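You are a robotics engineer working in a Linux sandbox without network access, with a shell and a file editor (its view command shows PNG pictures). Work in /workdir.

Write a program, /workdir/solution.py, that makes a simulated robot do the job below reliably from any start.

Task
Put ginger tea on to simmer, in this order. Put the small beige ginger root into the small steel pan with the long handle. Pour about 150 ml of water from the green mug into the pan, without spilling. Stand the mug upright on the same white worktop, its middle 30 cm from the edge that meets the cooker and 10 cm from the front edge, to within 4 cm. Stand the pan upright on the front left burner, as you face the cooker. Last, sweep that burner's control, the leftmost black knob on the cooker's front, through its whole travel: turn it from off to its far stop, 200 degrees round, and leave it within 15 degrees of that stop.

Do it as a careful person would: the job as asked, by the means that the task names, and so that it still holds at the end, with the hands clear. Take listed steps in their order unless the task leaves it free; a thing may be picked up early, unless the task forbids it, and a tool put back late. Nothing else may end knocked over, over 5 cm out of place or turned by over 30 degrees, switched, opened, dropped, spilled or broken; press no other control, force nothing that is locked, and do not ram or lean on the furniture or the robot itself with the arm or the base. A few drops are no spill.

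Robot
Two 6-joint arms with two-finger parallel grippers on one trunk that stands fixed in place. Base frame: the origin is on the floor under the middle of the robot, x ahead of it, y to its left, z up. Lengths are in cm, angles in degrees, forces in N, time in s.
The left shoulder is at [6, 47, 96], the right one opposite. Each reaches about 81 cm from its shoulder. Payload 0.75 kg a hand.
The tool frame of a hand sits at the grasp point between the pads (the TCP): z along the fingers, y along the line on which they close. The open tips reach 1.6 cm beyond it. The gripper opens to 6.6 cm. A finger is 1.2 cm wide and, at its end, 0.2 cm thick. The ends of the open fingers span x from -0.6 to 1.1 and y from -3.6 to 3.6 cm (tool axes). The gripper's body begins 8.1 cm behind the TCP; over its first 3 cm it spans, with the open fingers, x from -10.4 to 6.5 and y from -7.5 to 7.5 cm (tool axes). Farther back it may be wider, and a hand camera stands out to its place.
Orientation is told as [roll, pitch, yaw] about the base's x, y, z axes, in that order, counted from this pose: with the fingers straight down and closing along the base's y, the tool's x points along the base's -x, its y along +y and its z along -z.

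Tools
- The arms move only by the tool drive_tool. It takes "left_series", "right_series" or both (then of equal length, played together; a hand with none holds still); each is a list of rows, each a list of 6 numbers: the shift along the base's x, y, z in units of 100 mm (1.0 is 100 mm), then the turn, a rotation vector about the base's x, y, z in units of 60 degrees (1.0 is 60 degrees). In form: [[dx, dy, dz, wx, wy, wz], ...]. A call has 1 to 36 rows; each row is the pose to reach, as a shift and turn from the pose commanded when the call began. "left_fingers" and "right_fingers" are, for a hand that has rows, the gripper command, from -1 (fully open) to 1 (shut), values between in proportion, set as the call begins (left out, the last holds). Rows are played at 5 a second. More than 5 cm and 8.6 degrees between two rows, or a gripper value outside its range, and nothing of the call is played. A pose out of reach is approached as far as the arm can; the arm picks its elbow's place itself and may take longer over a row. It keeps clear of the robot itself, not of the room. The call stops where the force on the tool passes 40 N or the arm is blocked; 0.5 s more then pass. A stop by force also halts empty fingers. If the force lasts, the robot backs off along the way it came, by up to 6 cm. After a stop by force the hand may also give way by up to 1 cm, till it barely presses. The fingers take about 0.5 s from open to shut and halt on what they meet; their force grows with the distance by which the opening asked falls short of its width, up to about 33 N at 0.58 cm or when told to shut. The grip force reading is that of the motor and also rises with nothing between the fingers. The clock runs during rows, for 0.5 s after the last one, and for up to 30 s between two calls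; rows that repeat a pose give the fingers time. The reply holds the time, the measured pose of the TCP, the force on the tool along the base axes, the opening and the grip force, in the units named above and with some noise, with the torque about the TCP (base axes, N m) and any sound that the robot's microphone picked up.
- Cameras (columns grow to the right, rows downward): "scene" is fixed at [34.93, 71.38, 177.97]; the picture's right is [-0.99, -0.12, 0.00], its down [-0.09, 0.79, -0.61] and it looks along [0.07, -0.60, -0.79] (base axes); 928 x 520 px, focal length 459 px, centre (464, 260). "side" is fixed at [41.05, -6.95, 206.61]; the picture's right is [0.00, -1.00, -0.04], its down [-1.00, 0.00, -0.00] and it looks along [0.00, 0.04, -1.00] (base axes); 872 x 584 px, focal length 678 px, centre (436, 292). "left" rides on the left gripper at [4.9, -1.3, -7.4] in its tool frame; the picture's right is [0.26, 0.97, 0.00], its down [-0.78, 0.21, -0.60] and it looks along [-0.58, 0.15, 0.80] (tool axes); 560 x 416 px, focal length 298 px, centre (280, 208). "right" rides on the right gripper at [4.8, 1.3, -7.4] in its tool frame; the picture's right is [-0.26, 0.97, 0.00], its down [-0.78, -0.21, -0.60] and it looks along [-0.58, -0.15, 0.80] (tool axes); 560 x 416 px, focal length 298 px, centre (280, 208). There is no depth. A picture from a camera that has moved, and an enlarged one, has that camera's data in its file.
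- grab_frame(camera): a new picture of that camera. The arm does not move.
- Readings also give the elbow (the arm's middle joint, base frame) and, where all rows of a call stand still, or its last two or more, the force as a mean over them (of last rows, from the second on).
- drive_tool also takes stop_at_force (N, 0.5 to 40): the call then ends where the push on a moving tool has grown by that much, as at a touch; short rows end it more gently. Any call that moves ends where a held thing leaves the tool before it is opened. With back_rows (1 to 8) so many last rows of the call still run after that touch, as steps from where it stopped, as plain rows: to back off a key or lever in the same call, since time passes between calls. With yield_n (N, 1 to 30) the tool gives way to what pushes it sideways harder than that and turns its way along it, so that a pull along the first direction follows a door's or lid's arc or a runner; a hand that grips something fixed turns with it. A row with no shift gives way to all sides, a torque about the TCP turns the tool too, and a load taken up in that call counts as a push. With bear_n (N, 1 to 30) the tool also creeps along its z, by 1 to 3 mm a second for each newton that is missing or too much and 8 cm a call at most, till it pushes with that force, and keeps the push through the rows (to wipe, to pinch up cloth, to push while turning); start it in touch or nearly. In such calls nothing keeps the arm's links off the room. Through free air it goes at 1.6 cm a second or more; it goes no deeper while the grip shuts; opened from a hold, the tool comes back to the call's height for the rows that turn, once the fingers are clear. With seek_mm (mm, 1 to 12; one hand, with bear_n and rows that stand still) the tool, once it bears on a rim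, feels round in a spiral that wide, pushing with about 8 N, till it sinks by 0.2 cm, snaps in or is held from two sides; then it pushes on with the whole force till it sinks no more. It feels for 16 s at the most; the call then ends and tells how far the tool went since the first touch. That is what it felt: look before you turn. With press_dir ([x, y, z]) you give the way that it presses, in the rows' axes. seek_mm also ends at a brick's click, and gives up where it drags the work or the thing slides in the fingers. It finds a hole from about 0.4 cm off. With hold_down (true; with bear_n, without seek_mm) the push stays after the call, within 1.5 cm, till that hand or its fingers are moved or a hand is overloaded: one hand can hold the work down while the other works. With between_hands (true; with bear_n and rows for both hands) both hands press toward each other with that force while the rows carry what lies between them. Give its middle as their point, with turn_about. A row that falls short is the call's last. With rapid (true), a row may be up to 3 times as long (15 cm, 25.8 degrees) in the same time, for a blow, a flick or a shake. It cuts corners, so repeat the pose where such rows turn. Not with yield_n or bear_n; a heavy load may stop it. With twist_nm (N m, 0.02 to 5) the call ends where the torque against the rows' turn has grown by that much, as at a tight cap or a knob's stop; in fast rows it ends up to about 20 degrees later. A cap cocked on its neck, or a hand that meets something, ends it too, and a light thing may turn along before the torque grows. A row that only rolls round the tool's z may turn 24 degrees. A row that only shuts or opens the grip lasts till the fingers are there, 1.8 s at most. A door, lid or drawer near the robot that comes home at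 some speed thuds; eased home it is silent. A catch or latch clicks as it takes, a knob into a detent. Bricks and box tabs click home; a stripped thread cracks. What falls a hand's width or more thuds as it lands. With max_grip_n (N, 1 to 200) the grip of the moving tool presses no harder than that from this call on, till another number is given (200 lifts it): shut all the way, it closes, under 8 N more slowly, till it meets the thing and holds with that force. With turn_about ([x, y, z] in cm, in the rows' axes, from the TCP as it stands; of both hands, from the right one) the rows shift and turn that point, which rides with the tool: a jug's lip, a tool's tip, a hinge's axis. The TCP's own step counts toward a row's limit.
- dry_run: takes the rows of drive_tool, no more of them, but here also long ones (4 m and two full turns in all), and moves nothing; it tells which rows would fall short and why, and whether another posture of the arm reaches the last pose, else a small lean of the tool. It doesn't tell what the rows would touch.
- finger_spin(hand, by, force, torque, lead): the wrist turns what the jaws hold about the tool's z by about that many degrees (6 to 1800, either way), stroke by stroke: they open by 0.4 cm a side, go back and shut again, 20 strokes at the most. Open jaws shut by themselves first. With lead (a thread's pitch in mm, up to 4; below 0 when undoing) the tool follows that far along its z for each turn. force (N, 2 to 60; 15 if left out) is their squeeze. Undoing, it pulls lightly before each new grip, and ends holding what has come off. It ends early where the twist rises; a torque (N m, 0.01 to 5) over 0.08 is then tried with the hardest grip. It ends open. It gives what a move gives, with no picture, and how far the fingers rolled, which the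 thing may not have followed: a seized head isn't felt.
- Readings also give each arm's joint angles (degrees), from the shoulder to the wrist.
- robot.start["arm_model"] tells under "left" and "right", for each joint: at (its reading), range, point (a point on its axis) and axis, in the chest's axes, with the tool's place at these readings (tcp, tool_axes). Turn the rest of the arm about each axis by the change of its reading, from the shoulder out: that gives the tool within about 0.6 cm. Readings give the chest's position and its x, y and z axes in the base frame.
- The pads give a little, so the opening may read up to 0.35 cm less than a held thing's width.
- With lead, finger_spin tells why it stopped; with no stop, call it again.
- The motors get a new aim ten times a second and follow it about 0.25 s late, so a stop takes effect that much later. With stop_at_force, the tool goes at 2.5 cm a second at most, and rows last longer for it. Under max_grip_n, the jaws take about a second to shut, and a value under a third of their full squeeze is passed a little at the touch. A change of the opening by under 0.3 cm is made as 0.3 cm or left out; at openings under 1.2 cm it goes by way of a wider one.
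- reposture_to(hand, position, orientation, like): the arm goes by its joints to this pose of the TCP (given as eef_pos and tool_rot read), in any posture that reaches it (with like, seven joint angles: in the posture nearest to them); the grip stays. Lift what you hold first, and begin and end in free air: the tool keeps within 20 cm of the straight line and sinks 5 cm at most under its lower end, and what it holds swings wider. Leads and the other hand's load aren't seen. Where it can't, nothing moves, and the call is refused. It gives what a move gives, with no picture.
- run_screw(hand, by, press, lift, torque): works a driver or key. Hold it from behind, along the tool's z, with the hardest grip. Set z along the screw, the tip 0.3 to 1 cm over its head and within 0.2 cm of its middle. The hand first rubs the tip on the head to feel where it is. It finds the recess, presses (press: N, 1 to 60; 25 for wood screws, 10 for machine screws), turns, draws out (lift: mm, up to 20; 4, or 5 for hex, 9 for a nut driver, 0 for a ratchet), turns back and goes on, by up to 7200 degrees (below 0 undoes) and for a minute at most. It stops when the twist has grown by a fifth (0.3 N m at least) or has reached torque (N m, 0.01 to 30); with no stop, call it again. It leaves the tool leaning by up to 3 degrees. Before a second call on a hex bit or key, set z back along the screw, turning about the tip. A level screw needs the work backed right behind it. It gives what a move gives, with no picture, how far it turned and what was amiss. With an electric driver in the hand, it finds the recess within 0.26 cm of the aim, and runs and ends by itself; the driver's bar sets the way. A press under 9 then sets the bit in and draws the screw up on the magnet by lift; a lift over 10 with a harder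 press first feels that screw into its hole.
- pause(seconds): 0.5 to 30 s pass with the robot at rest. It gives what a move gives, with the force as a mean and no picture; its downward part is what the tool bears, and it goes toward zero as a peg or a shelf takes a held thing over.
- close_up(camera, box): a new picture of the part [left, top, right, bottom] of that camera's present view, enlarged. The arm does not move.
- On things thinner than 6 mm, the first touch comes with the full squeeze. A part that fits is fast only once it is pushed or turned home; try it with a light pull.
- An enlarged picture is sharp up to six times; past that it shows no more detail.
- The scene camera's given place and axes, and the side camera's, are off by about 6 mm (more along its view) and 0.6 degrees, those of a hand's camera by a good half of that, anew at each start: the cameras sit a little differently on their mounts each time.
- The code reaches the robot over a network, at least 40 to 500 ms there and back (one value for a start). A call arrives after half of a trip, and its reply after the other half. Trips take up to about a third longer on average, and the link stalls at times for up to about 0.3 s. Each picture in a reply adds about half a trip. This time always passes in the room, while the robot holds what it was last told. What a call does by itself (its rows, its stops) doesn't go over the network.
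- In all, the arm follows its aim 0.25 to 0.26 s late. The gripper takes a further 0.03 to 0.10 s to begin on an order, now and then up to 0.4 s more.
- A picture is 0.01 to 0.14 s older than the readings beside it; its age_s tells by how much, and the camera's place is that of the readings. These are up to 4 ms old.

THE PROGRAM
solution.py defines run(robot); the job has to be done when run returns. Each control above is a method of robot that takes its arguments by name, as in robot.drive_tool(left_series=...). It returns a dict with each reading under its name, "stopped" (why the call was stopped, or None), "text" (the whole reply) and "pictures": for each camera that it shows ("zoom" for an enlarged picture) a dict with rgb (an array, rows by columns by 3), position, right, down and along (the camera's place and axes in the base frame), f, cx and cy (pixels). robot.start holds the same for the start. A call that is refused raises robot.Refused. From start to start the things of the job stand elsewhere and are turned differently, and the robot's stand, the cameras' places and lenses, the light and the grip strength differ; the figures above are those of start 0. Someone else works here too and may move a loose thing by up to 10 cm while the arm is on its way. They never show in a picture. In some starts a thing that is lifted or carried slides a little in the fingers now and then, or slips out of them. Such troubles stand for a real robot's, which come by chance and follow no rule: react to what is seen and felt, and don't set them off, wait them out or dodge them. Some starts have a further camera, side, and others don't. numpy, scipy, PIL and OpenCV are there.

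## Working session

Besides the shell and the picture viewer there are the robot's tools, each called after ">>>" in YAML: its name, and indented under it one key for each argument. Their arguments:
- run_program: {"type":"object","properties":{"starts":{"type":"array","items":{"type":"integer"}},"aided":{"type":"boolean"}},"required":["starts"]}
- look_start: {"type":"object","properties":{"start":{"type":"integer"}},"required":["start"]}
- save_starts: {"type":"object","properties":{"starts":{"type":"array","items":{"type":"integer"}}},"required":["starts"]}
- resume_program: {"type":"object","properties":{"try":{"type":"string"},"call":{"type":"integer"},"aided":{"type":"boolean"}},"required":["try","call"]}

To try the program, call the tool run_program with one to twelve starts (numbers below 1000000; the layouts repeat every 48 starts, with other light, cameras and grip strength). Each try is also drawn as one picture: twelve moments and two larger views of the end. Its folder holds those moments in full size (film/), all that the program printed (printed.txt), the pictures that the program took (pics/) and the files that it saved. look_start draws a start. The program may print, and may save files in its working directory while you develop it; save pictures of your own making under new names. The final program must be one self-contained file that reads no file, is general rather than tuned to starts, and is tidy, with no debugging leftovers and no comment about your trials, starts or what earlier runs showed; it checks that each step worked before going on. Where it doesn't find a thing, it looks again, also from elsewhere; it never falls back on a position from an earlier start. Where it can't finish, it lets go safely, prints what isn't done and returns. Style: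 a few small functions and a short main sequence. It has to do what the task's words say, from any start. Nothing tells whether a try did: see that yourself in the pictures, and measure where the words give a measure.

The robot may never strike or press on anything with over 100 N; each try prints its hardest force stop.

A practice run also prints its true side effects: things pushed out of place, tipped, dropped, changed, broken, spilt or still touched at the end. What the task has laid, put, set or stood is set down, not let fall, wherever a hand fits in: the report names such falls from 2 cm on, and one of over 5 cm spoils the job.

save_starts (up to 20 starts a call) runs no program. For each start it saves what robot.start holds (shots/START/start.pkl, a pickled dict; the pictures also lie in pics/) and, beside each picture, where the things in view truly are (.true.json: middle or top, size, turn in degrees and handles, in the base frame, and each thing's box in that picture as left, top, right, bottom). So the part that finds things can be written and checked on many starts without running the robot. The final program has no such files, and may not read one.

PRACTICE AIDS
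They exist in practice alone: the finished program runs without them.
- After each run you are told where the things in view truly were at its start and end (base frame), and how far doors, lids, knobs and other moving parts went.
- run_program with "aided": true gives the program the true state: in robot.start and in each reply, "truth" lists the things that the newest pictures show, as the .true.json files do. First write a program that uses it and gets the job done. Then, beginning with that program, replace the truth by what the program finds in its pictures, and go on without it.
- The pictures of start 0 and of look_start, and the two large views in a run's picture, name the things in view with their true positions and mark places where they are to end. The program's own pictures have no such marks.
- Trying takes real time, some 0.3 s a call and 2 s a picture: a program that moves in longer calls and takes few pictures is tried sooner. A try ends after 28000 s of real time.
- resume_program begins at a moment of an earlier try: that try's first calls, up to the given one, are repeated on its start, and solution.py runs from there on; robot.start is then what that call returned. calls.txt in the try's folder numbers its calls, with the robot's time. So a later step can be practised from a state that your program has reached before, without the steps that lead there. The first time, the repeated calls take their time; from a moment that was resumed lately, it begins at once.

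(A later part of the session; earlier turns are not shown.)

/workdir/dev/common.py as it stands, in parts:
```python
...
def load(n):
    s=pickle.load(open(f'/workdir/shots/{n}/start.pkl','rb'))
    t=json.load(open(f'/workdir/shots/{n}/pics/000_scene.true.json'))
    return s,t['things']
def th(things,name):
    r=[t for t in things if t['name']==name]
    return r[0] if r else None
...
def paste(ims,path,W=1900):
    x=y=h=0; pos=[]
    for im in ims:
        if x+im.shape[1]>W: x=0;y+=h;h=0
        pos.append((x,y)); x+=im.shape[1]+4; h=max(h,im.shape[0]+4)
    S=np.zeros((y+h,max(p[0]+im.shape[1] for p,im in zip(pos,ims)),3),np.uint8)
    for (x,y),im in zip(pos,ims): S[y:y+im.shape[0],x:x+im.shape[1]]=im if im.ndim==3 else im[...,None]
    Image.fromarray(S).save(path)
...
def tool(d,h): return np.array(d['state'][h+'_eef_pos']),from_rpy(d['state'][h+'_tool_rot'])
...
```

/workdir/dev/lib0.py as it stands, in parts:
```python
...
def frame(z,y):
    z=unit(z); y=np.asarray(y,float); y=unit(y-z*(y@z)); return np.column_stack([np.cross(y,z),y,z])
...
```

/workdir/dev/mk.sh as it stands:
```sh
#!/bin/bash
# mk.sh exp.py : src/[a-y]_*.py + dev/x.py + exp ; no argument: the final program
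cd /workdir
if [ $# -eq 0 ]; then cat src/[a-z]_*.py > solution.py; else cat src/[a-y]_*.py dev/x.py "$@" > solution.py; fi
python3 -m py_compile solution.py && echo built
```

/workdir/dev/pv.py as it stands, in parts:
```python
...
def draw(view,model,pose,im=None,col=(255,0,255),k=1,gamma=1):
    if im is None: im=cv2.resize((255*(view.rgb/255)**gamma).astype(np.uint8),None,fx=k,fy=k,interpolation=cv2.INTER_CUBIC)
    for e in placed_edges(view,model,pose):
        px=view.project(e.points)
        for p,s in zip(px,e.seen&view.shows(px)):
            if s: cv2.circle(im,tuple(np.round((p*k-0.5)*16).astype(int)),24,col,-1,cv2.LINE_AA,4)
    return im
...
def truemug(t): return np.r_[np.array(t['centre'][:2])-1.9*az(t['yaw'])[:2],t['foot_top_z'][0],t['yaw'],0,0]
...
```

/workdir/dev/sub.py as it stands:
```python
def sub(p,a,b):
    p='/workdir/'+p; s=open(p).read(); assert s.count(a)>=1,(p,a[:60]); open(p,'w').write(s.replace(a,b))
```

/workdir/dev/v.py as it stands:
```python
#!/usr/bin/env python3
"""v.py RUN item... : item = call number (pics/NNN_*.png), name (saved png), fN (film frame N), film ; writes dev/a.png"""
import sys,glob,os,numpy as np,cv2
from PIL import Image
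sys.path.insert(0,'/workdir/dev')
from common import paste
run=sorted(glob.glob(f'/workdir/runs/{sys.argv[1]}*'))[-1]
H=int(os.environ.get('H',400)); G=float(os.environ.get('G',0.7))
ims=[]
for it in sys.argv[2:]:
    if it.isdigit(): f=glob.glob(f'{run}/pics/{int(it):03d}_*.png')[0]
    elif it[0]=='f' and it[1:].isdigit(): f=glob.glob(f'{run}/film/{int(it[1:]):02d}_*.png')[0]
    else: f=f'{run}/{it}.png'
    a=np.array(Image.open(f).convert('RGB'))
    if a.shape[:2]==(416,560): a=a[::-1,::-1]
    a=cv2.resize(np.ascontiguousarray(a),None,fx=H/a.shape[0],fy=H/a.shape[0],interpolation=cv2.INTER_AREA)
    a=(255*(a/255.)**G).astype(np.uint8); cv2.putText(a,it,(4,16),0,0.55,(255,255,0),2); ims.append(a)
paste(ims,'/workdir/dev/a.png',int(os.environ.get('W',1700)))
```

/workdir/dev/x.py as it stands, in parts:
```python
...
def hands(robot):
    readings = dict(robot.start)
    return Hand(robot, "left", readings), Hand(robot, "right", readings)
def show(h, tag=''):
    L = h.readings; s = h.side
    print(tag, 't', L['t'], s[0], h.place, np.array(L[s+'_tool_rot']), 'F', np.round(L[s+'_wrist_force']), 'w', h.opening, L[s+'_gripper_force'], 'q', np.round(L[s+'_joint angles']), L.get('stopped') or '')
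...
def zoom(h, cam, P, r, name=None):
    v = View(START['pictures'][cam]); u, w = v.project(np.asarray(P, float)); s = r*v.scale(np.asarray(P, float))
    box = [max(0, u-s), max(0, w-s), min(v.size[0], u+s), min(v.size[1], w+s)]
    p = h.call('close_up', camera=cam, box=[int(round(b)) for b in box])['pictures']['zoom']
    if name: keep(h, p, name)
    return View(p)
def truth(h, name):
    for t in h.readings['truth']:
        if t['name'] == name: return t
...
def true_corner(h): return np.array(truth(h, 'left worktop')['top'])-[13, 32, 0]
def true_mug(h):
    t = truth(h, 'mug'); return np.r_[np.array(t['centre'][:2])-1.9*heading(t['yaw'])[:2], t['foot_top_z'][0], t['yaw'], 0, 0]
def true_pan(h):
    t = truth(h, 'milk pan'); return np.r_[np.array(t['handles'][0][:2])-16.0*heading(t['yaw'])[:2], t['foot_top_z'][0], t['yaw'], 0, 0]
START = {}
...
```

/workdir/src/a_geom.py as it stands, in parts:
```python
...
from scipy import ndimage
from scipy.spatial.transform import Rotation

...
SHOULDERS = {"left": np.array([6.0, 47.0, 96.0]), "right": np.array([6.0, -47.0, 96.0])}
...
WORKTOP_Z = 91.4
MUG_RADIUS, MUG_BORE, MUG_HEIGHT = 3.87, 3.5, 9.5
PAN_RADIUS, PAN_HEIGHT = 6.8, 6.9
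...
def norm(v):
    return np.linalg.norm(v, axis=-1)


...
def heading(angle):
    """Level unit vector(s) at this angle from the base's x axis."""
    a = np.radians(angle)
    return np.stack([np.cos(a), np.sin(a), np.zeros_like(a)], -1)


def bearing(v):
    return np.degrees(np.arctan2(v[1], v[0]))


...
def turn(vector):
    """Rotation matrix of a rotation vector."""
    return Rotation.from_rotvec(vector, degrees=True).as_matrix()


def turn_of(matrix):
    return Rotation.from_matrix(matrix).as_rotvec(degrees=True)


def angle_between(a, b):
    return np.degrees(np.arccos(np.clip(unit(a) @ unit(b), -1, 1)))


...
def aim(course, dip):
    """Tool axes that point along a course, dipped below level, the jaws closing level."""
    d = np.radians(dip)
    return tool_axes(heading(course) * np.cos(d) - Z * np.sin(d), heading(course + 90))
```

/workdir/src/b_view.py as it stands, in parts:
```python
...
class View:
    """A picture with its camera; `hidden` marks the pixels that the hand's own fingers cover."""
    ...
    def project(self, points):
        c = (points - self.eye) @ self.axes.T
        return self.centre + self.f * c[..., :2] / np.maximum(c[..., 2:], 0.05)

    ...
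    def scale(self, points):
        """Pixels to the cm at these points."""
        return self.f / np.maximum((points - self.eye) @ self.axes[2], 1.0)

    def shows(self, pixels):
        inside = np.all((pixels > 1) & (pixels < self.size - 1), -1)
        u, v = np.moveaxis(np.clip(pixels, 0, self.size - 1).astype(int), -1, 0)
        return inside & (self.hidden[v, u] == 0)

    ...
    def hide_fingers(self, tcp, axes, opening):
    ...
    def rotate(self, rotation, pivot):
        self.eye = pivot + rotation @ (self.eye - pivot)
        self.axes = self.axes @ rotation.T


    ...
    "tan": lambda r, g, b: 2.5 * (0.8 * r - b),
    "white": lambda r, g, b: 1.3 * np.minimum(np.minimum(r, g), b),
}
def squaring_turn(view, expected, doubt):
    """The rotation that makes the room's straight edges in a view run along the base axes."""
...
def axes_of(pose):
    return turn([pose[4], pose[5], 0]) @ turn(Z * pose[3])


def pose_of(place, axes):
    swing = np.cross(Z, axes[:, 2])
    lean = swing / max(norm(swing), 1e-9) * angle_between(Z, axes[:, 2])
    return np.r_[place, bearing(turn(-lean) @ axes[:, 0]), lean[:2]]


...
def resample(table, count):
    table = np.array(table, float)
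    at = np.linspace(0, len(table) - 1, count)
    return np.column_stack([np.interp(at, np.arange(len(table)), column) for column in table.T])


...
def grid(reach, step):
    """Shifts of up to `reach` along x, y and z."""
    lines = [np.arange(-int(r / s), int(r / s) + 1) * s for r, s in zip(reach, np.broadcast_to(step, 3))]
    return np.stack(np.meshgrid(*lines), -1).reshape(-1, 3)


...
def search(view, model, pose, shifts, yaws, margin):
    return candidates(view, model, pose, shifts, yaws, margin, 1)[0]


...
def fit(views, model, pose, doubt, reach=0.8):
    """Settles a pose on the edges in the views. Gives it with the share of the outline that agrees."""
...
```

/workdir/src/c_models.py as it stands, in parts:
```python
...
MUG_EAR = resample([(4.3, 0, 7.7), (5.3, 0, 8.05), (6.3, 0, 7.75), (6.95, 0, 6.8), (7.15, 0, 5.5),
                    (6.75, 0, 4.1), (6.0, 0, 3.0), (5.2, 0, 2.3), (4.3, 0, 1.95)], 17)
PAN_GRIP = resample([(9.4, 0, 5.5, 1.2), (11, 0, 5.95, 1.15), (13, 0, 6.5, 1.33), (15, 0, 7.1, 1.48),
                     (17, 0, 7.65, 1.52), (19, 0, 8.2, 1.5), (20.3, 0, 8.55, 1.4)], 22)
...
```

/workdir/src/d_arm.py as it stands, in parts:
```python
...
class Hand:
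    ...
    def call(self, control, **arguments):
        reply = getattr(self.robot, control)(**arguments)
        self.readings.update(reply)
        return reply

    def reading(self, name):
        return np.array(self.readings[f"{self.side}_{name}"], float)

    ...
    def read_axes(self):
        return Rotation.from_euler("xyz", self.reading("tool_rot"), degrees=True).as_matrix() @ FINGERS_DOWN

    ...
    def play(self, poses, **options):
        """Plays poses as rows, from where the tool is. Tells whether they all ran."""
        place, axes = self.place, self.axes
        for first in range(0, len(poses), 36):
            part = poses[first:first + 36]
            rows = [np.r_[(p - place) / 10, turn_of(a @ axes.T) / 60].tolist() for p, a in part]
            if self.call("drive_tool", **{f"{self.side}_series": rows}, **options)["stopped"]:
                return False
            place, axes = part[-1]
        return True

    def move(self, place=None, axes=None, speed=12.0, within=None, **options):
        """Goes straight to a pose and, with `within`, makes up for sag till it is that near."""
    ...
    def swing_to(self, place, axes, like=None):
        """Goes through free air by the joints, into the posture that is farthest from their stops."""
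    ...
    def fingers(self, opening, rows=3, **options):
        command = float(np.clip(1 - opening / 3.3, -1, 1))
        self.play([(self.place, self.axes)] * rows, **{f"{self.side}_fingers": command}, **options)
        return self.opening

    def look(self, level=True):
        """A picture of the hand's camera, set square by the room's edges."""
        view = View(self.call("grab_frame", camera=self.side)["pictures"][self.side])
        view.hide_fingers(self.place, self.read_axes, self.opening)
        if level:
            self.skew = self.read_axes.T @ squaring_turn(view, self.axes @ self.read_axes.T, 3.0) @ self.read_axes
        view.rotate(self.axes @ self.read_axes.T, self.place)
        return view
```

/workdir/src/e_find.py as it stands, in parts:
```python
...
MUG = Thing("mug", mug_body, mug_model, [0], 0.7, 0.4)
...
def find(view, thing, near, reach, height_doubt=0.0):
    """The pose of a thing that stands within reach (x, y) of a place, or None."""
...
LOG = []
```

>>> run_program:
  starts: [4]
  aided: true

```text
start 4: the program ran to its end; ended at 118 s after 101 calls; force stops 0; side effects: none; picture: runs/015_start4/film.png
truly, at the start (base frame, cm): ginger root middle [35.0, 9.2, 92.4], turned 86.0 degrees; milk pan middle [51.9, 11.9, 96.3], turned -125.0 degrees; mug middle [38.4, 22.9, 96.1], turned 150.0 degrees; left worktop top [44.0, 33.0, 91.4], turned -90.0 degrees; front left ring top [46.5, -16.5, 94.6], turned -90.0 degrees; front left knob middle [26.8, -12.9, 85.3], turned to 0.0 degrees (shut 0.0, open 200.0); burner cap middle [46.5, -57.5, 92.7], turned -90.0 degrees; back right knob middle [26.8, -50.0, 85.3], turned to 0.0 degrees (shut 0.0, open 200.0); front right knob middle [26.8,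 -61.1, 85.3], turned to 0.0 degrees (shut 0.0, open 200.0); right hob grate middle [58.2, -54.6, 92.7], turned -90.0 degrees; back left knob middle [26.8, -24.0, 85.3], turned to 0.0 degrees (shut 0.0, open 200.0); burner cap middle [46.5, -16.5, 92.7], turned -90.0 degrees; pink gerbera middle [71.2, 8.6, 115.6], turned -90.0 degrees; left hob grate middle [58.2, -19.4, 92.7], turned -90.0 degrees; apple middle [65.5, 25.2, 97.5], turned -104.0 degrees; pink gerbera middle [71.4, 13.8, 115.3], turned -90.0 degrees
truly, at the end (base frame, cm): ginger root middle [35.0, 9.2, 92.4], turned 86.0 degrees; milk pan middle [51.9, 11.9, 96.3], turned -125.0 degrees; mug middle [40.9, 20.7, 96.1], turned 153.0 degrees; left worktop top [44.0, 33.0, 91.4], turned -90.0 degrees; front left ring top [46.5, -16.5, 94.6], turned -90.0 degrees; front left knob middle [26.8, -12.9, 85.3], turned to 0.0 degrees (shut 0.0, open 200.0); wide hand towel middle [30.3, 27.4, 69.5], its own corners [[29.3, 37.5, 60.1], [29.5, 18.6, 59.5], [30.4, 18.1, 58.4], [30.9, 36.8, 58.3]], 8% lying open; utensil drawer middle [52.4, 33.4, 77.4], slid to 0.0 (shut 0.0, open 40.0); burner cap middle [46.5, -57.5, 92.7], turned -90.0 degrees; back right knob middle [26.8, -50.0, 85.3], turned to 0.0 degrees (shut 0.0, open 200.0); apple middle [65.5, 25.2, 97.5], turned -104.0 degrees; front right knob middle [26.8, -61.1, 85.3], turned to 0.0 degrees (shut 0.0, open 200.0); right hob grate middle [58.2, -54.6, 92.7], turned -90.0 degrees; orange middle [64.9, 39.8, 98.0], turned -54.0 degrees; orange middle [68.3, 32.4, 98.3], turned -51.0 degrees; back left knob middle [26.8, -24.0, 85.3], turned to 0.0 degrees (shut 0.0, open 200.0)
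truly, parts that move: front left knob turns from 0 (shut) to 200 (open) degrees: 0 at the start, 0 to 0 on the way, 0 at the end; back right knob turns from 0 (shut) to 200 (open) degrees: 0 at the start, 0 to 0 on the way, 0 at the end; front right knob turns from 0 (shut) to 200 (open) degrees: 0 at the start, 0 to 0 on the way, 0 at the end; back left knob turns from 0 (shut) to 200 (open) degrees: 0 at the start, 0 to 0 on the way, 0 at the end; utensil drawer slides from 0 (shut) to 400 (open) mm: 0 at the start, 0 to 0 on the way, 0 at the end
1, 93.0, 151.0)
rolled t 23.7 l [ 34.96  22.93 101.64] [-28.1 -56.7  -6.2] F [ 10. -10.  -1.] w 0.83 33.1 q [ 41. -22.   0. 142. -99.   2. 117.] 
tilt (18, 93.4, 150.0)
tilt (11, 93.3, 151.0)
pre t 36.0 l [28.58 26.56 97.96] [ -1.4 -58.8 -29.6] F [-2. -1. -4.] w 6.6 0.0 q [ 56. -33.   0. 155. -87.  21. 101.] 
fit [ 39.53  20.05  91.9  151.     0.     0.  ] 0.56 [ 40.66  21.18  91.4  151.     0.     0.  ] [-2.34  0.   -0.43]
fit [ 39.43  20.16  91.54 151.     0.     0.  ] 0.53
miss [ 0.16 -0.23 -0.21]
grip t 44.3 l [35.11 22.49 97.69] [ -1.8 -60.  -29.7] F [-10.   5.   0.] w 0.86 33.5 q [  47.  -16.    0.  144. -121.   15.  130.] 
up t 48.0 l [ 35.19  22.37 101.6 ] [ -1.5 -59.7 -29.9] F [ 1. -2. -9.] w 0.86 32.9 q [ 47. -21.   0. 140. -80.  14.  89.] 
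tilt (2, 94.6, 152.0)
rolled t 50.1 l [ 35.56  22.43 102.36] [-28.8 -57.3  -5.6] F [  8. -12.  -1.] w 0.86 33.0 q [ 41. -22.   0. 140. -91.   2. 109.] 
tilt (14, 94.9, 152.0)
tilt (1, 94.9, 151.0)
pre t 61.9 l [28.9  25.81 96.82] [ -1.4 -70.  -29.1] F [0. 4. 5.] w 6.6 0.1 q [  60.  -24.    0.  162. -129.   36.  147.] 
fit [ 39.83  19.85  91.45 152.     0.     0.  ] 0.55 [ 41.18  20.81  91.4  152.     0.     0.  ] [-1.86 -0.98 -0.15]
fit [ 39.84  19.97  91.34 152.     0.     0.  ] 0.49
miss [ 0.47 -0.24  0.01]
grip t 70.2 l [35.62 22.23 96.72] [ -1.7 -69.1 -28.2] F [-7.  6.  3.] w 0.83 33.7 q [  49.  -10.    0.  149. -145.   32.  157.] 
up t 73.9 l [ 35.63  22.15 100.62] [ -1.1 -68.9 -29.2] F [ -1.  -5. -14.] w 0.83 32.7 q [  49.  -17.    0.  145. -132.   23.  142.] 
tilt (6, 94.0, 153.0)
rolled t 76.2 l [ 35.81  21.93 101.12] [-39.7 -64.4   7.7] F [  7. -10. -10.] w 0.83 33.3 q [  45.  -17.    0.  146. -153.   21.  175.] 
tilt (17, 93.8, 152.0)
tilt (8, 93.7, 153.0)
pre t 90.2 l [29.47 25.26 97.16] [ -1.7 -49.  -27.2] F [-0. -0. -8.] w 6.6 0.1 q [ 54. -27.   0. 147. -55.  23.  72.] 
fit [ 40.99  19.3   92.06 153.     0.     0.  ] 0.56 [ 41.79  20.54  91.4  153.     0.     0.  ] [-1.97  1.03 -0.56]
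fit [ 40.95  19.25  92.02 153.     0.     0.  ] 0.61
miss [ 0.38 -0.14 -0.12]
grip t 98.9 l [36.85 21.36 97.78] [ -1.2 -50.9 -27.9] F [-5.  7.  0.] w 0.83 33.8 q [ 46. -12.   0. 134. -60.  15.  71.] 
up t 102.8 l [ 36.84  21.26 101.7 ] [ -1.4 -50.7 -27.8] F [  2.  -2. -13.] w 0.83 33.2 q [ 46. -16.   0. 130. -38.  21.  48.] 
tilt (2, 94.9, 153.0)
rolled t 106.5 l [ 37.18  21.31 102.92] [-49.  -41.8   8.9] F [ 4. -5. -1.] w 0.83 33.3 q [ 31. -17.   0. 134.  79.  18. -48.] 
tilt (36, 95.6, 152.0)
tilt (2, 94.8, 153.0)
```

```bash
cd /workdir/dev; head -12 ../runs/015_start4/printed.txt | cut -c1-200; sed -n 1,32p ../runs/015_start4/calls.txt | tr '\n' ';'; ls ../runs/015_start4/pics/*.png | head -16 | xargs -n1 basename | tr '\n' ' '; ls ../runs/015_start4/*.pkl | head -12| xargs -n1 basename | tr '\n' ' '
```

```text
 t 3.4 l [ 37.49  25.04 110.05] [  0.1  -3.8 -29.9] F [ 7. -6.  2.] w 6.6 0.0 q [35.  3.  0. 79. -0. 94.  5.] 
('mug', array([ 40.23,  21.34,  91.32, 151.01,   0.  ,   0.  ]), np.float64(0.5658671095375836)) [ 40.05  21.95  91.4  150.     0.     0.  ] [0.3  2.53 0.46]
pre t 9.7 l [29.83 27.03 96.56] [ -0.4 -62.5 -28.5] F [0. 2. 3.] w 6.6 0.1 q [  54.  -28.    0.  158. -115.   24.  129.] 
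fit [ 38.7   20.87  91.59 151.01   0.     0.  ] 0.52 [ 40.05  21.95  91.4  150.     0.     0.  ] [-2.08 -1.   -0.11]
fit [ 38.82  20.86  91.59 151.01   0.     0.  ] 0.48
miss [ 0.33 -0.11 -0.01]
grip t 17.8 l [34.63 23.2  96.94] [ -1.9 -59.3 -29.6] F [-6.  5. -1.] w 0.83 33.2 q [  46.  -16.    0.  146. -123.   15.  133.] 
up t 21.6 l [ 34.72  23.09 100.94] [ -1.9 -58.9 -29.6] F [ 2.  0. -8.] w 0.83 32.5 q [ 46. -22.   0. 141. -80.  13.  88.] 
tilt (11, 93.0, 151.0)
rolled t 23.7 l [ 34.96  22.93 101.64] [-28.1 -56.7  -6.2] F [ 10. -10.  -1.] w 0.83 33.1 q [ 41. -22.   0. 142. -99.   2. 117.] 
tilt (18, 93.4, 150.0)
tilt (11, 93.3, 151.0)
1 1.4 s reposture_to;2 2.4 s drive_tool;3 3.4 s drive_tool;4 3.6 s grab_frame;5 4.9 s close_up;6 7.1 s reposture_to;7 8.8 s drive_tool;8 9.7 s drive_tool;9 9.8 s grab_frame;10 11.8 s drive_tool;11 12.8 s drive_tool;12 12.9 s grab_frame;13 14.4 s drive_tool;14 16.0 s drive_tool;15 17.8 s drive_tool;16 17.9 s grab_frame;17 20.2 s drive_tool;18 21.6 s drive_tool;19 21.7 s grab_frame;20 21.8 s close_up;21 23.7 s drive_tool;22 23.8 s grab_frame;23 23.9 s close_up;24 25.8 s drive_tool;25 25.9 s close_up;26 28.4 s drive_tool;27 29.8 s drive_tool;28 31.6 s drive_tool;29 33.5 s drive_tool;30 34.5 s drive_tool;31 36.0 s drive_tool;32 36.1 s grab_frame;000_left.png 000_right.png 000_scene.png 000_side.png 004_left.png 005_zoom.png 010_left.png 014_left.png 018_left.png 022_left.png 023_zoom.png 026_left.png 027_zoom.png 029_zoom.png 038_left.png 041_left.png p004.pkl p005.pkl p009.pkl p012.pkl p016.pkl p019.pkl p020.pkl p022.pkl p023.pkl p025.pkl p032.pkl p035.pkl 
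```

```bash
cd /workdir/dev; H=380 ./v.py 015 4 5 10 18 22 23
```

```text
(no output)
```

View /workdir/dev/a.png

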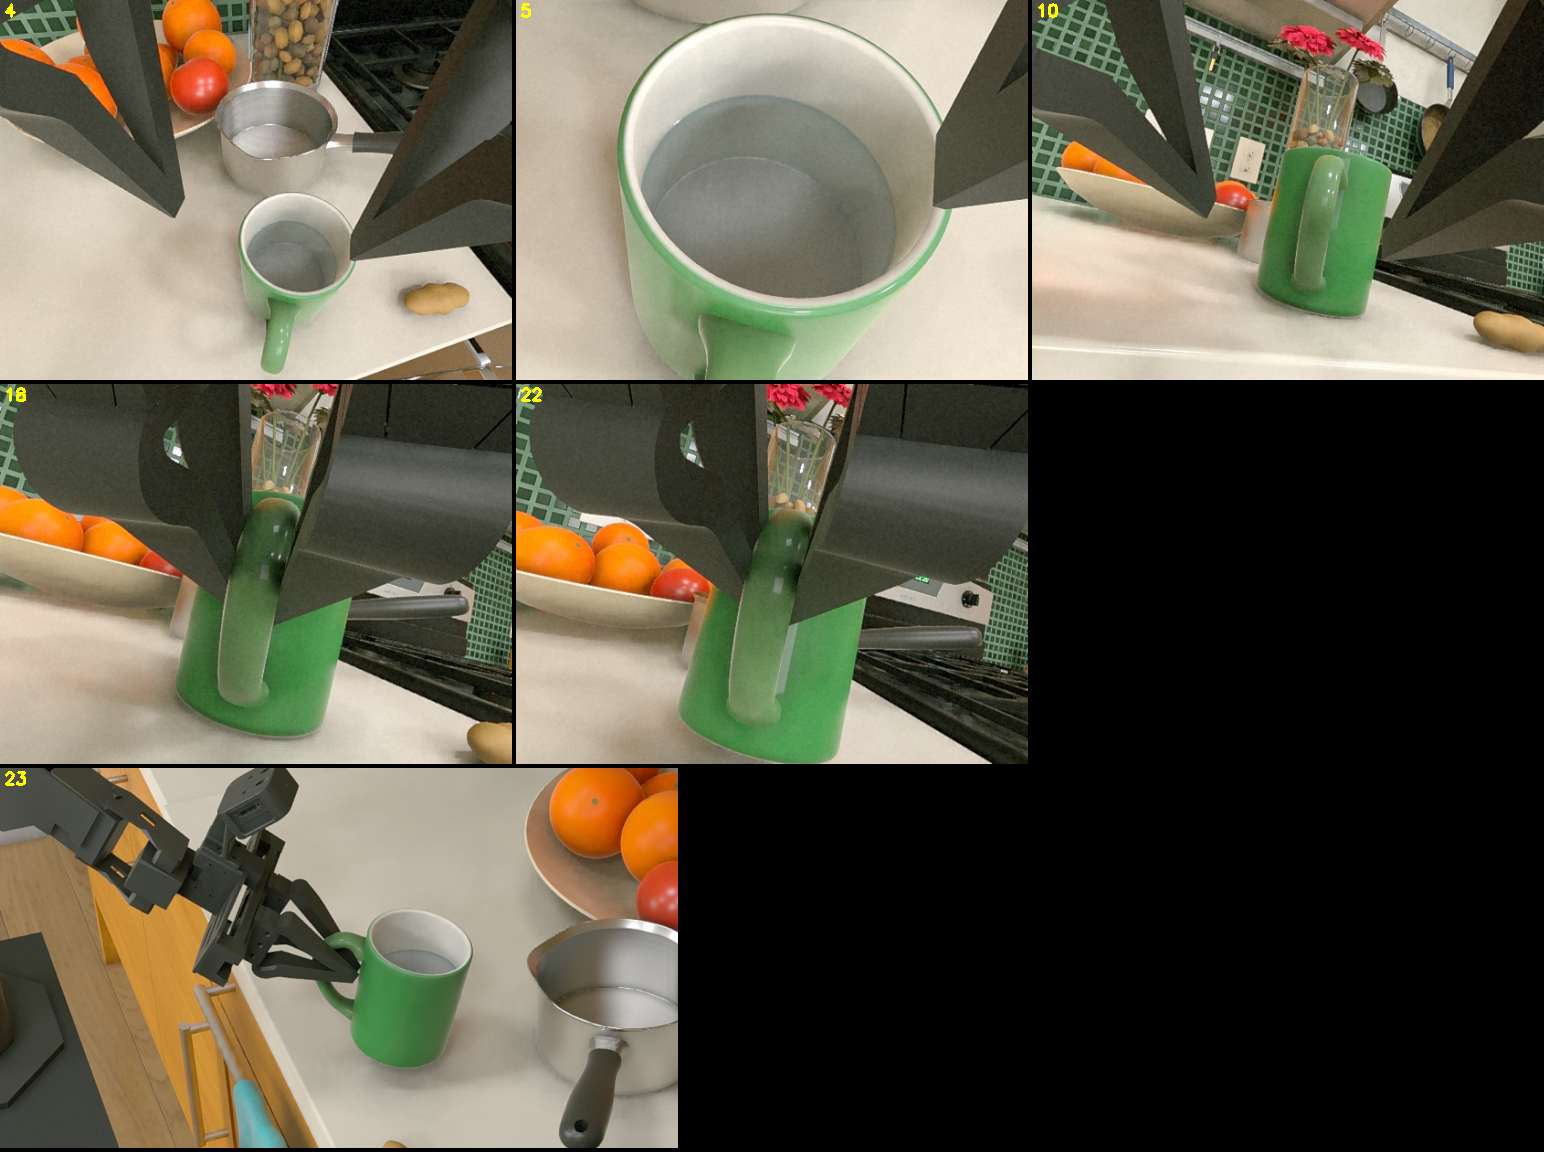

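```bash
cd /workdir/dev
cat >> pv.py <<'E'
def pk(run,n):
    d=pickle.load(open(sorted(glob.glob(f'/workdir/runs/{run}*'))[-1]+f'/p{n:03d}.pkl','rb')); return d
def hv(d,h,skew=None,level=True):
    v=View(d['pic']); p,R=tool(d,h); v.hide_fingers(p,R,d['state'][h+'_grip_width'])
    sk=d['skew'] if skew is None else skew
    E=R@sk@R.T
    if level: E=squaring_turn(v,E,3.0)
    v.rotate(E,p); return v,R.T@E@R,p,R
def tr(d,name): return th(d['state']['truth'],name)
E
python3 - <<'E'
from pv import *
d=pk('015',4); v,sk,p,R=hv(d,'left'); m=find(v,MUG,truemug(tr(d,'mug')),(5,5),1.5); print(m)
z,_,_,_=hv(pk('015',5),'left',sk,False)
m2,sc=fit([v,z],mug_model,m,[1,1,1,5,0,0],.3); print(m2,sc)
ims=[draw(z,mug_model,m2,k=1.5)[::-1,::-1]]
for r in(3.3,3.5):
    az_=bearing(m2[:3]-z.eye)+np.linspace(-110,110,440); dep=np.linspace(-.5,10,420)
    P=m2[:3]+r*heading(az_)[None]+(9.5-dep)[:,None,None]*Z
    uv=(z.project(P)-.5).astype(np.float32); im=cv2.remap(z.rgb,uv[...,0],uv[...,1],1).astype(np.uint8)
    for k in range(10): cv2.line(im,(0,int((k+.5)*40)),(12,int((k+.5)*40)),(255,0,0),1); cv2.line(im,(214,int((k+.5)*40)),(226,int((k+.5)*40)),(255,0,0),1); cv2.line(im,(428,int((k+.5)*40)),(440,int((k+.5)*40)),(255,0,0),1)
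    ims.append(im)
prof=im[:,130:310].astype(float).mean(1); print(((prof[:,2]-prof[:,0])/prof.sum(1))[::10]*100); print(prof.mean(1)[::10].round())
paste(ims,'a.png')
E
```

```text
[ 40.23  21.34  91.32 151.01   0.     0.  ]
[ 40.2   21.37  91.49 151.07   0.     0.  ] 0.5281398927097767
[ -5.94  -3.65  -6.68  -3.86  -3.97  -3.98  -7.49  -4.11  -4.15  -4.2   -8.19  -4.28  -4.33  -4.41  -9.16  -4.72  -2.72  -0.08  -7.65  -2.76  -3.32  -3.51 -10.22  -3.65  -3.61  -3.54 -10.41  -3.35
  -3.47  -3.46 -10.67  -3.25  -3.08  -2.18  -9.57  -2.65  -2.54  -2.65  -9.75  -2.74  -2.68  -2.8 ]
[125. 234. 208. 199. 193. 187. 173. 173. 164. 157. 147. 145. 140. 136. 127. 127. 118.  97.  99.  95.  93.  91.  89.  90.  89.  88.  87.  87.  86.  84.  83.  81.  80.  88.  85.  86.  86.  87.  87.
  89.  90.  91.]
```

View /workdir/dev/a.png

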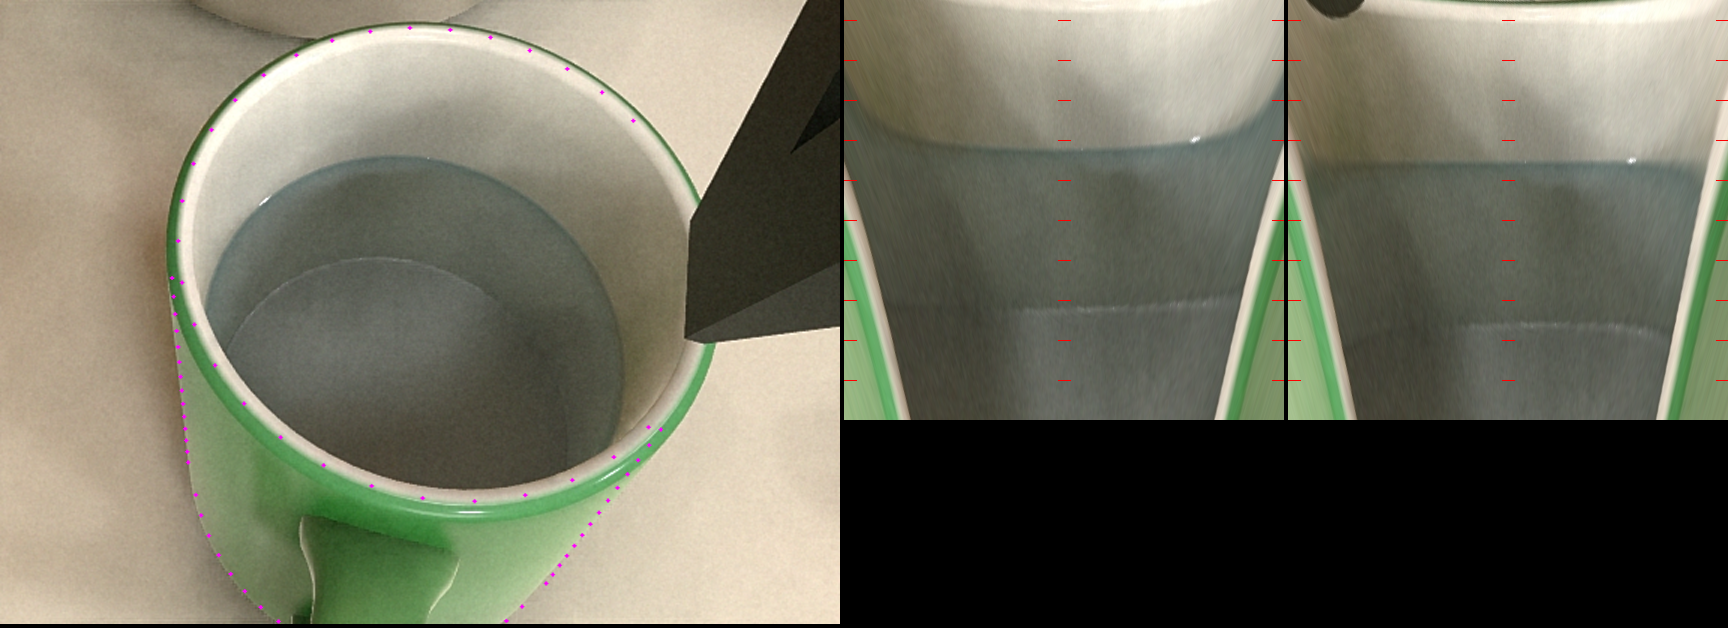

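```bash
cd /workdir; python3 - <<'E'
import sys; sys.path.insert(0,'dev')
from sub import sub
sub('src/a_geom.py','from scipy.spatial.transform','from scipy.spatial import cKDTree\nfrom scipy.spatial.transform')
sub('src/a_geom.py','MUG_RADIUS, MUG_BORE, MUG_HEIGHT = 3.87, 3.5, 9.5','MUG_RADIUS, MUG_BORE, MUG_HEIGHT, MUG_DEPTH = 3.87, 3.48, 9.5, 8.75')
sub('src/b_view.py','''    "white": lambda''','''    "wet": lambda r, g, b: 2 * b - 3 * r,
    "white": lambda''')
sub('src/d_arm.py','''    def look(self, level=True):''','''    def close_up(self, view, place, radius):
        """An enlarged picture of what lies round a place in the view just taken."""
        zoomed = View(self.call("close_up", camera=self.side, box=view.box(place, radius))["pictures"]["zoom"])
        zoomed.hide_fingers(self.place, self.read_axes, self.opening)
        zoomed.rotate(self.axes @ self.read_axes.T, self.place)
        return zoomed

    def look(self, level=True):''')
sub('src/b_view.py','''    def shows(self''','''    def box(self, place, radius):
        """A part of the picture, of the picture's shape, that holds this much round a place."""
        half = np.minimum(radius * self.scale(place) * self.size / self.size[1], self.size / 2)
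        middle = np.clip(self.project(place), half, self.size - half)
        return np.r_[middle - half, middle + half].round().astype(int).tolist()

    def shows(self''')
sub('src/d_arm.py','''            if self.call("drive_tool", **{f"{self.side}_series": rows}, **options)["stopped"]:
                return False''','''            if self.call("drive_tool", **{f"{self.side}_series": rows}, **options)["stopped"]:
                print('STOP', self.readings['stopped'])
                return False
            if norm(turn_of(part[-1][1] @ self.axes.T)) > 6: print('SHORT', self.readings['text'][:300])''')
E
cat >> src/c_models.py <<'E'


# ---------------------------------------------------------------- keeping clear

def block(xs, ys, zs):
    lines = [np.linspace(low, high, int((high - low) / 1.2) + 2) for low, high in (xs, ys, zs)]
    return np.stack(np.meshgrid(*lines), -1).reshape(-1, 3)


def tube(radius, low, high):
    return (radius * heading(np.arange(0, 360, 50 / radius)) + block((0, 0), (0, 0), (low, high))[:, None]).reshape(-1, 3)


def hand_cloud(opening):
    """Points on the gripper, in its tool frame."""
    finger = np.vstack([block((-wide, wide + 0.2), (opening / 2, opening / 2 + thick), (z, z))
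                        for z, wide, thick in resample([(1.6, 0.6, 0.2), (-2.4, 2, 1.8), (-6.4, 3, 2.7)], 9)])
    return np.vstack([finger, finger * [1, -1, 1], block((-3, 3), (-7.7, 7.7), (-11, -7.2)),
                      block((4, 6.5), (-2.4, 2.4), (-9.3, -6.8)), block((-10.4, -3), (-2.5, 2.5), (-14, -9)),
                      block((-3, 3), (-2.5, 2.5), (-20, -11))])


MUG_CLOUD = np.vstack([tube(MUG_RADIUS, 0, MUG_HEIGHT), MUG_EAR + 0.5 * X])
PAN_CLOUD = np.vstack([tube(PAN_RADIUS, 0, PAN_HEIGHT), block((-1, 1), (-7.6, -7.6), (PAN_HEIGHT, PAN_HEIGHT)),
                       block((7, 9), (-1, 1), (6.2, 6.2)), *(PAN_GRIP[:, :3] + [0, y, 1] for y in (-1.2, 0, 1.2))])


def placed(cloud, pose):
    return pose[:3] + cloud @ axes_of(pose).T


def rise_needed(cloud, obstacles, margin):
    """How far a cloud of points has to be raised to stay this far from obstacles that it comes down on."""
    tree = cKDTree(obstacles)
    rises = np.arange(16, -6, -0.25)
    blocked = next((rise for rise in rises if tree.query(cloud + rise * Z, distance_upper_bound=margin)[0].min() < margin), rises[-1])
    return max(blocked + 0.25, WORKTOP_Z + margin - cloud[:, 2].min())
E
cat > src/h_mug.py <<'E'


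# ---------------------------------------------------------------- the water

MUG_LIP = np.array([0, -3.7, MUG_HEIGHT])


def water_depth(view, mug):
    """How far below the rim the waterline shows on the mug's far wall, and how plainly."""
    depths = np.arange(0.8, MUG_DEPTH + 0.5, 0.025)
    wall = MUG_BORE * heading(bearing(mug[:3] - view.eye) + np.linspace(-45, 45, 31))
    pixels = view.project(mug[:3] + wall + (MUG_HEIGHT - depths)[:, None, None] * Z)
    colour = np.stack([ndimage.map_coordinates(view.rgb[..., k], [pixels[..., 1] - 0.5, pixels[..., 0] - 0.5], order=1)
                       for k in range(3)]).mean(2)
    red, _, blue = np.log(colour + 5)
    step = ndimage.gaussian_filter1d(2 * blue - 3 * red, 3, order=1, mode="nearest") * 7.5
    return depths[step.argmax()], step.max()


def water_held(tilt):
    """The most that the mug holds at this tilt, in ml."""
    across = (np.arange(200) + 0.5) / 100 * MUG_BORE
    chords = 2 * np.sqrt(across * (2 * MUG_BORE - across))
    return (chords * np.maximum(MUG_DEPTH - across * np.tan(np.radians(tilt)), 0)).sum() * MUG_BORE / 100


def tilt_holding(volume):
    tilts = np.arange(88, 0, -0.5)
    return np.interp(volume, [water_held(tilt) for tilt in tilts], tilts)


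def mug_grip(mug, back):
    """The fingers go through the ear's bend till their tips meet the wall, which keeps the mug from swinging."""
    axes = aim(mug[3] + 180, 45)
    return mug[:3] + (MUG_RADIUS + back) * heading(mug[3]) + 5 * Z - 1.6 * axes[:, 2], axes


def pouring_pose(hold, pan, course, tilt):
    """The tool's pose that tilts the mug to the left, its lip as low over the pan as is safe."""
    ahead, left = heading(course), heading(course + 90)
    mug_axes = turn(-ahead * tilt) @ turn(Z * (course + 180))
    foot = pan[:3] - 2 * left - ahead + PAN_HEIGHT * Z - mug_axes @ MUG_LIP
    axes = mug_axes @ hold[1].T
    place = foot - axes @ hold[0]
    cloud = np.vstack([foot + MUG_CLOUD @ mug_axes.T, place + hand_cloud(1) @ axes.T])
    return place + Z * rise_needed(cloud, placed(PAN_CLOUD, pan), 2.0), axes
E
cat > dev/e10.py <<'E'
def camera_pose(hand, target, course, dip, distance):
    axes = aim(course, dip + 22)
    eye = target - distance * aim(course, dip)[:, 2]
    return eye - axes @ [4.9, -1.3 if hand.side == 'left' else 1.3, -7.4], axes
def level(L, m):
    p, a = camera_pose(L, m[:3]+7*Z, bearing(m[:3]-SHOULDERS['left']), 64, 21)
    L.swing_to(p, a); L.move(p, a, within=.5)
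    v = L.look(); m = find(v, MUG, m, (6, 6), 1.5)
    z = L.close_up(v, m[:3]+7*Z, 5); m, sc = fit([v, z], mug_model, m, [1, 1, 1, 5, 0, 0], .3)
    d, s = water_depth(z, m); V = (MUG_DEPTH-d)*np.pi*MUG_BORE**2; print('level', m, round(sc, 2), round(d, 2), round(s, 2), 'V', round(V))
    return m, V
def see_held(L, hold, tag):
    v = L.look(); p, a = L.place, L.axes
    pose, sc = fit([v], mug_model, pose_of(p+a@hold[0], a@hold[1]), [.6, .6, .6, 3, 6, 6], .7)
    new = a.T@(pose[:3]-p), a.T@axes_of(pose)
    zoom(L, 'scene', L.place, 18); t = truth(L, 'mug')
    print(tag, 'fit tilt', round(norm(pose[4:]), 1), 'by hold', round(angle_between(a@hold[1][:, 2], Z), 1), 'true', t and t['tilt'], 'sc', round(sc, 2), 'dpos', new[0]-hold[0], 'drot', turn_of(new[1]@hold[1].T), 'skew', turn_of(L.skew), 'q', L.reading('joint angles')[4:].round())
    return new
def run(robot):
    START.update(robot.start); L, R = hands(robot)
    pan = true_pan(L); C = true_corner(L)
    m, V = level(L, true_mug(L))
    p, a = mug_grip(m, 6)
    L.swing_to(p+8*Z, a); L.move(p, a, within=.4, left_fingers=-1)
    v = L.look(); m = search(v, mug_body, m, grid((2, 2, 2), .4), [0], .4); m, sc = fit([v], mug_model, m, [2, 2, 2, 2, 0, 0], .6)
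    L.move(*mug_grip(m, 1.5), speed=5, within=.3)
    v = L.look(False); m, sc = fit([v], mug_model, m, [1, 1, 1, 1, 0, 0], .5)
    L.fingers(3.2); L.move(*mug_grip(m, -.7), speed=3); L.fingers(0, rows=5, max_grip_n=200)
    p, a = L.place, L.axes; hold = a.T@(m[:3]-p), a.T@axes_of(m)
    hold = see_held(L, hold, 'gripped')
    L.move(p+4*Z, a, speed=3, within=.5); hold = see_held(L, hold, 'up')
    course = bearing(pan[:3]-SHOULDERS['left'])
    t0, t1 = tilt_holding(V), tilt_holding(V-150); print('tilts', t0, t1)
    q = pouring_pose(hold, pan, course, 0)
    L.move(np.r_[L.place[:2], q[0][2]], speed=6); L.move(*q, speed=7, within=.6); hold = see_held(L, hold, 'over')
    at = 0
    for t in (t0-10, t1-14, t1-6, t1):
        P = [pouring_pose(hold, pan, course, x) for x in np.linspace(at, t, int((t-at)/(3 if at == 0 else 1.2))+2)[1:]]
        L.play(P+P[-1:]*3); L.move(*P[-1], speed=3); L.call('pause', seconds=2); at = t
        print('lip', (L.place+L.axes@(hold[0]+hold[1]@MUG_LIP))-pan[:3]); hold = see_held(L, hold, f'aim {t:.1f}')
    P = [pouring_pose(hold, pan, course, x) for x in np.linspace(at, 0, 20)[1:]]; L.play(P); hold = see_held(L, hold, 'back')
    goal = np.r_[C+[10, 30, 0], 150, 0, 0]; a = axes_of(goal)@hold[1].T; p = goal[:3]-a@hold[0]
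    L.move(np.r_[p[:2], L.place[2]], a, speed=8); L.move(p+2.5*Z, a, speed=6, within=.4); show(L, 'over goal')
    L.move(p-1*Z, a, speed=2); show(L, 'down'); L.fingers(4); L.move(L.place+6*heading(150)+2*Z, speed=5); L.move(L.place+8*Z, left_fingers=-1)
    m, V2 = level(L, goal); print('poured', V-V2)
E
dev/mk.sh dev/e10.py
```

```text
built
```

>>> run_program:
  starts: [4]
  aided: true

```text
start 4: the program crashed; ended at 83 s after 60 calls; force stops 0; side effects: spilled 25 ml or g; something was spilt; picture: runs/016_start4/film.png
truly, at the start (base frame, cm): ginger root middle [35.0, 9.2, 92.4], turned 86.0 degrees; milk pan middle [51.9, 11.9, 96.3], turned -125.0 degrees; mug middle [38.4, 22.9, 96.1], turned 150.0 degrees; left worktop top [44.0, 33.0, 91.4], turned -90.0 degrees; front left ring top [46.5, -16.5, 94.6], turned -90.0 degrees; front left knob middle [26.8, -12.9, 85.3], turned to 0.0 degrees (shut 0.0, open 200.0); burner cap middle [46.5, -57.5, 92.7], turned -90.0 degrees; back right knob middle [26.8, -50.0, 85.3], turned to 0.0 degrees (shut 0.0, open 200.0); front right knob middle [26.8, -61.1, 85.3], turned to 0.0 degrees (shut 0.0, open 200.0); right hob grate middle [58.2, -54.6, 92.7], turned -90.0 degrees; back left knob middle [26.8, -24.0, 85.3], turned to 0.0 degrees (shut 0.0, open 200.0); burner cap middle [46.5, -16.5, 92.7], turned -90.0 degrees; pink gerbera middle [71.2, 8.6, 115.6], turned -90.0 degrees; left hob grate middle [58.2, -19.4, 92.7], turned -90.0 degrees; apple middle [65.5, 25.2, 97.5], turned -104.0 degrees; pink gerbera middle [71.4, 13.8, 115.3], turned -90.0 degrees
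truly, at the end (base frame, cm): ginger root middle [35.0, 9.2, 92.4], turned 86.0 degrees; milk pan middle [52.0, 12.0, 96.3], turned -125.0 degrees; mug middle [38.9, 30.9, 96.1], turned 139.0 degrees; left worktop top [44.0, 33.0, 91.4], turned -90.0 degrees; front left ring top [46.5, -16.5, 94.6], turned -90.0 degrees; front left knob middle [26.8, -12.9, 85.3], turned to 0.0 degrees (shut 0.0, open 200.0); orange middle [64.9, 39.8, 98.0], turned -54.0 degrees; burner cap middle [46.5, -57.5, 92.7], turned -90.0 degrees; back right knob middle [26.8, -50.0, 85.3], turned to 0.0 degrees (shut 0.0, open 200.0); apple middle [65.5, 25.2, 97.5], turned -104.0 degrees; orange middle [68.3, 32.4, 98.3], turned -51.0 degrees; front right knob middle [26.8, -61.1, 85.3], turned to 0.0 degrees (shut 0.0, open 200.0); utensil drawer middle [52.4, 33.4, 77.4], slid to 0.0 (shut 0.0, open 40.0); orange middle [70.2, 45.9, 99.2], turned -110.0 degrees; right hob grate middle [58.2, -54.6, 92.7], turned -90.0 degrees; orange middle [72.4, 39.5, 95.8], turned -103.0 degrees
truly, parts that move: front left knob turns from 0 (shut) to 200 (open) degrees: 0 at the start, 0 to 0 on the way, 0 at the end; back right knob turns from 0 (shut) to 200 (open) degrees: 0 at the start, 0 to 0 on the way, 0 at the end; front right knob turns from 0 (shut) to 200 (open) degrees: 0 at the start, 0 to 0 on the way, 0 at the end; back left knob turns from 0 (shut) to 200 (open) degrees: 0 at the start, 0 to 0 on the way, 0 at the end; utensil drawer slides from 0 (shut) to 400 (open) mm: 0 at the start, 0 to 0 on the way, 0 at the end
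level [ 40.21  20.99  91.13 150.84   0.     0.  ] 0.38 3.2 0.5 V 211
gripped fit tilt 2.9 by hold 3.4 true 0 sc 0.75 dpos [-0.69 -0.16  0.87] drot [ 0.01  0.63 -0.01] skew [-6.69  0.38 -3.78] q [-37.  15.  44.]
up fit tilt 1.0 by hold 1.1 true 4 sc 0.8 dpos [-0.07  0.05  0.11] drot [-0.06 -0.46  0.05] skew [-8.96  0.5  -4.35] q [-0. 25.  3.]
tilts 42.60454121992311 70.31459925517267
over fit tilt 6.8 by hold 6.9 true 5 sc 0.81 dpos [ 0.04 -0.02 -0.08] drot [-0.01  0.2  -0.  ] skew [-5.36 -2.67 -9.45] q [ 11.  35. -11.]
lip [-1.88 -1.17 16.81]
aim 32.6 fit tilt 32.7 by hold 33.3 true 31 sc 0.83 dpos [0.06 0.04 0.06] drot [-0.45  0.18  0.43] skew [-4.85 -9.12 -8.05] q [ 50.  43. -30.]
lip [-1.96 -1.24 13.86]
aim 56.3 fit tilt 57.9 by hold 58.3 true 55 sc 0.81 dpos [0.03 0.06 0.11] drot [-0.27  0.01  0.31] skew [  1.2  -11.4   -3.86] q [ 75.  58. -37.]
lip [-1.89 -1.21 13.03]
aim 64.3 fit tilt 66.4 by hold 66.3 true 64 sc 0.78 dpos [-0.06 -0.02  0.02] drot [ 0.26 -0.41  0.13] skew [  3.37 -11.97  -3.62] q [ 76.  60. -30.]
lip [-1.9  -1.22 12.37]
aim 70.3 fit tilt 71.0 by hold 71.1 true 68 sc 0.8 dpos [-0.01  0.07 -0.  ] drot [ 0.07 -0.35  0.3 ] skew [  4.36 -12.33  -3.17] q [ 79.  63. -29.]
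back fit tilt 3.9 by hold 3.5 true 22 sc 0.03 dpos [-0.09 -0.07 -0.01] drot [-0.14  0.59  0.1 ] skew [  3.93 -10.21  -4.94] q [-8. 58. 10.]
over goal t 71.1 l [ 36.02  34.07 100.37] [  6.1 -35.3 -34.5] F [-2. -0.  4.] w 0.94 33.0 q [ 23. -26.   0. 133.   1.  37. -10.] 
down t 73.9 l [36.29 33.86 97.76] [  6.  -36.5 -34.2] F [-5.  2. 16.] w 0.91 33.0 q [ 23. -23.   0. 137.   2.  29. -10.] 
Traceback (most recent call last):
  File "solution.py", line 792, in run
    m, V2 = level(L, goal); print('poured', V-V2)
            ~~~~~^^^^^^^^^
  File "solution.py", line 756, in level
    z = L.close_up(v, m[:3]+7*Z, 5); m, sc = fit([v, z], mug_model, m, [1, 1, 1, 5, 0, 0], .3)
                      ~^^^^
TypeError: 'NoneType' object is not subscriptable
```

```bash
cd /workdir/dev; ls ../runs/016_start4/pics/*.png | xargs -n1 basename | tr '\n' ' '; Z=$(ls ../runs/016_start4/pics/*zoom.png | xargs -n1 basename | cut -c1-3 | tail -6 | tr '\n' ' '); H=310 ./v.py 016 $Z
```

```text
000_left.png 000_right.png 000_scene.png 000_side.png 005_left.png 006_zoom.png 011_left.png 015_left.png 020_left.png 021_zoom.png 024_left.png 025_zoom.png 030_left.png 031_zoom.png 036_left.png 037_zoom.png 042_left.png 043_zoom.png 048_left.png 049_zoom.png 054_left.png 055_zoom.png 058_left.png 059_zoom.png 072_left.png 
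```

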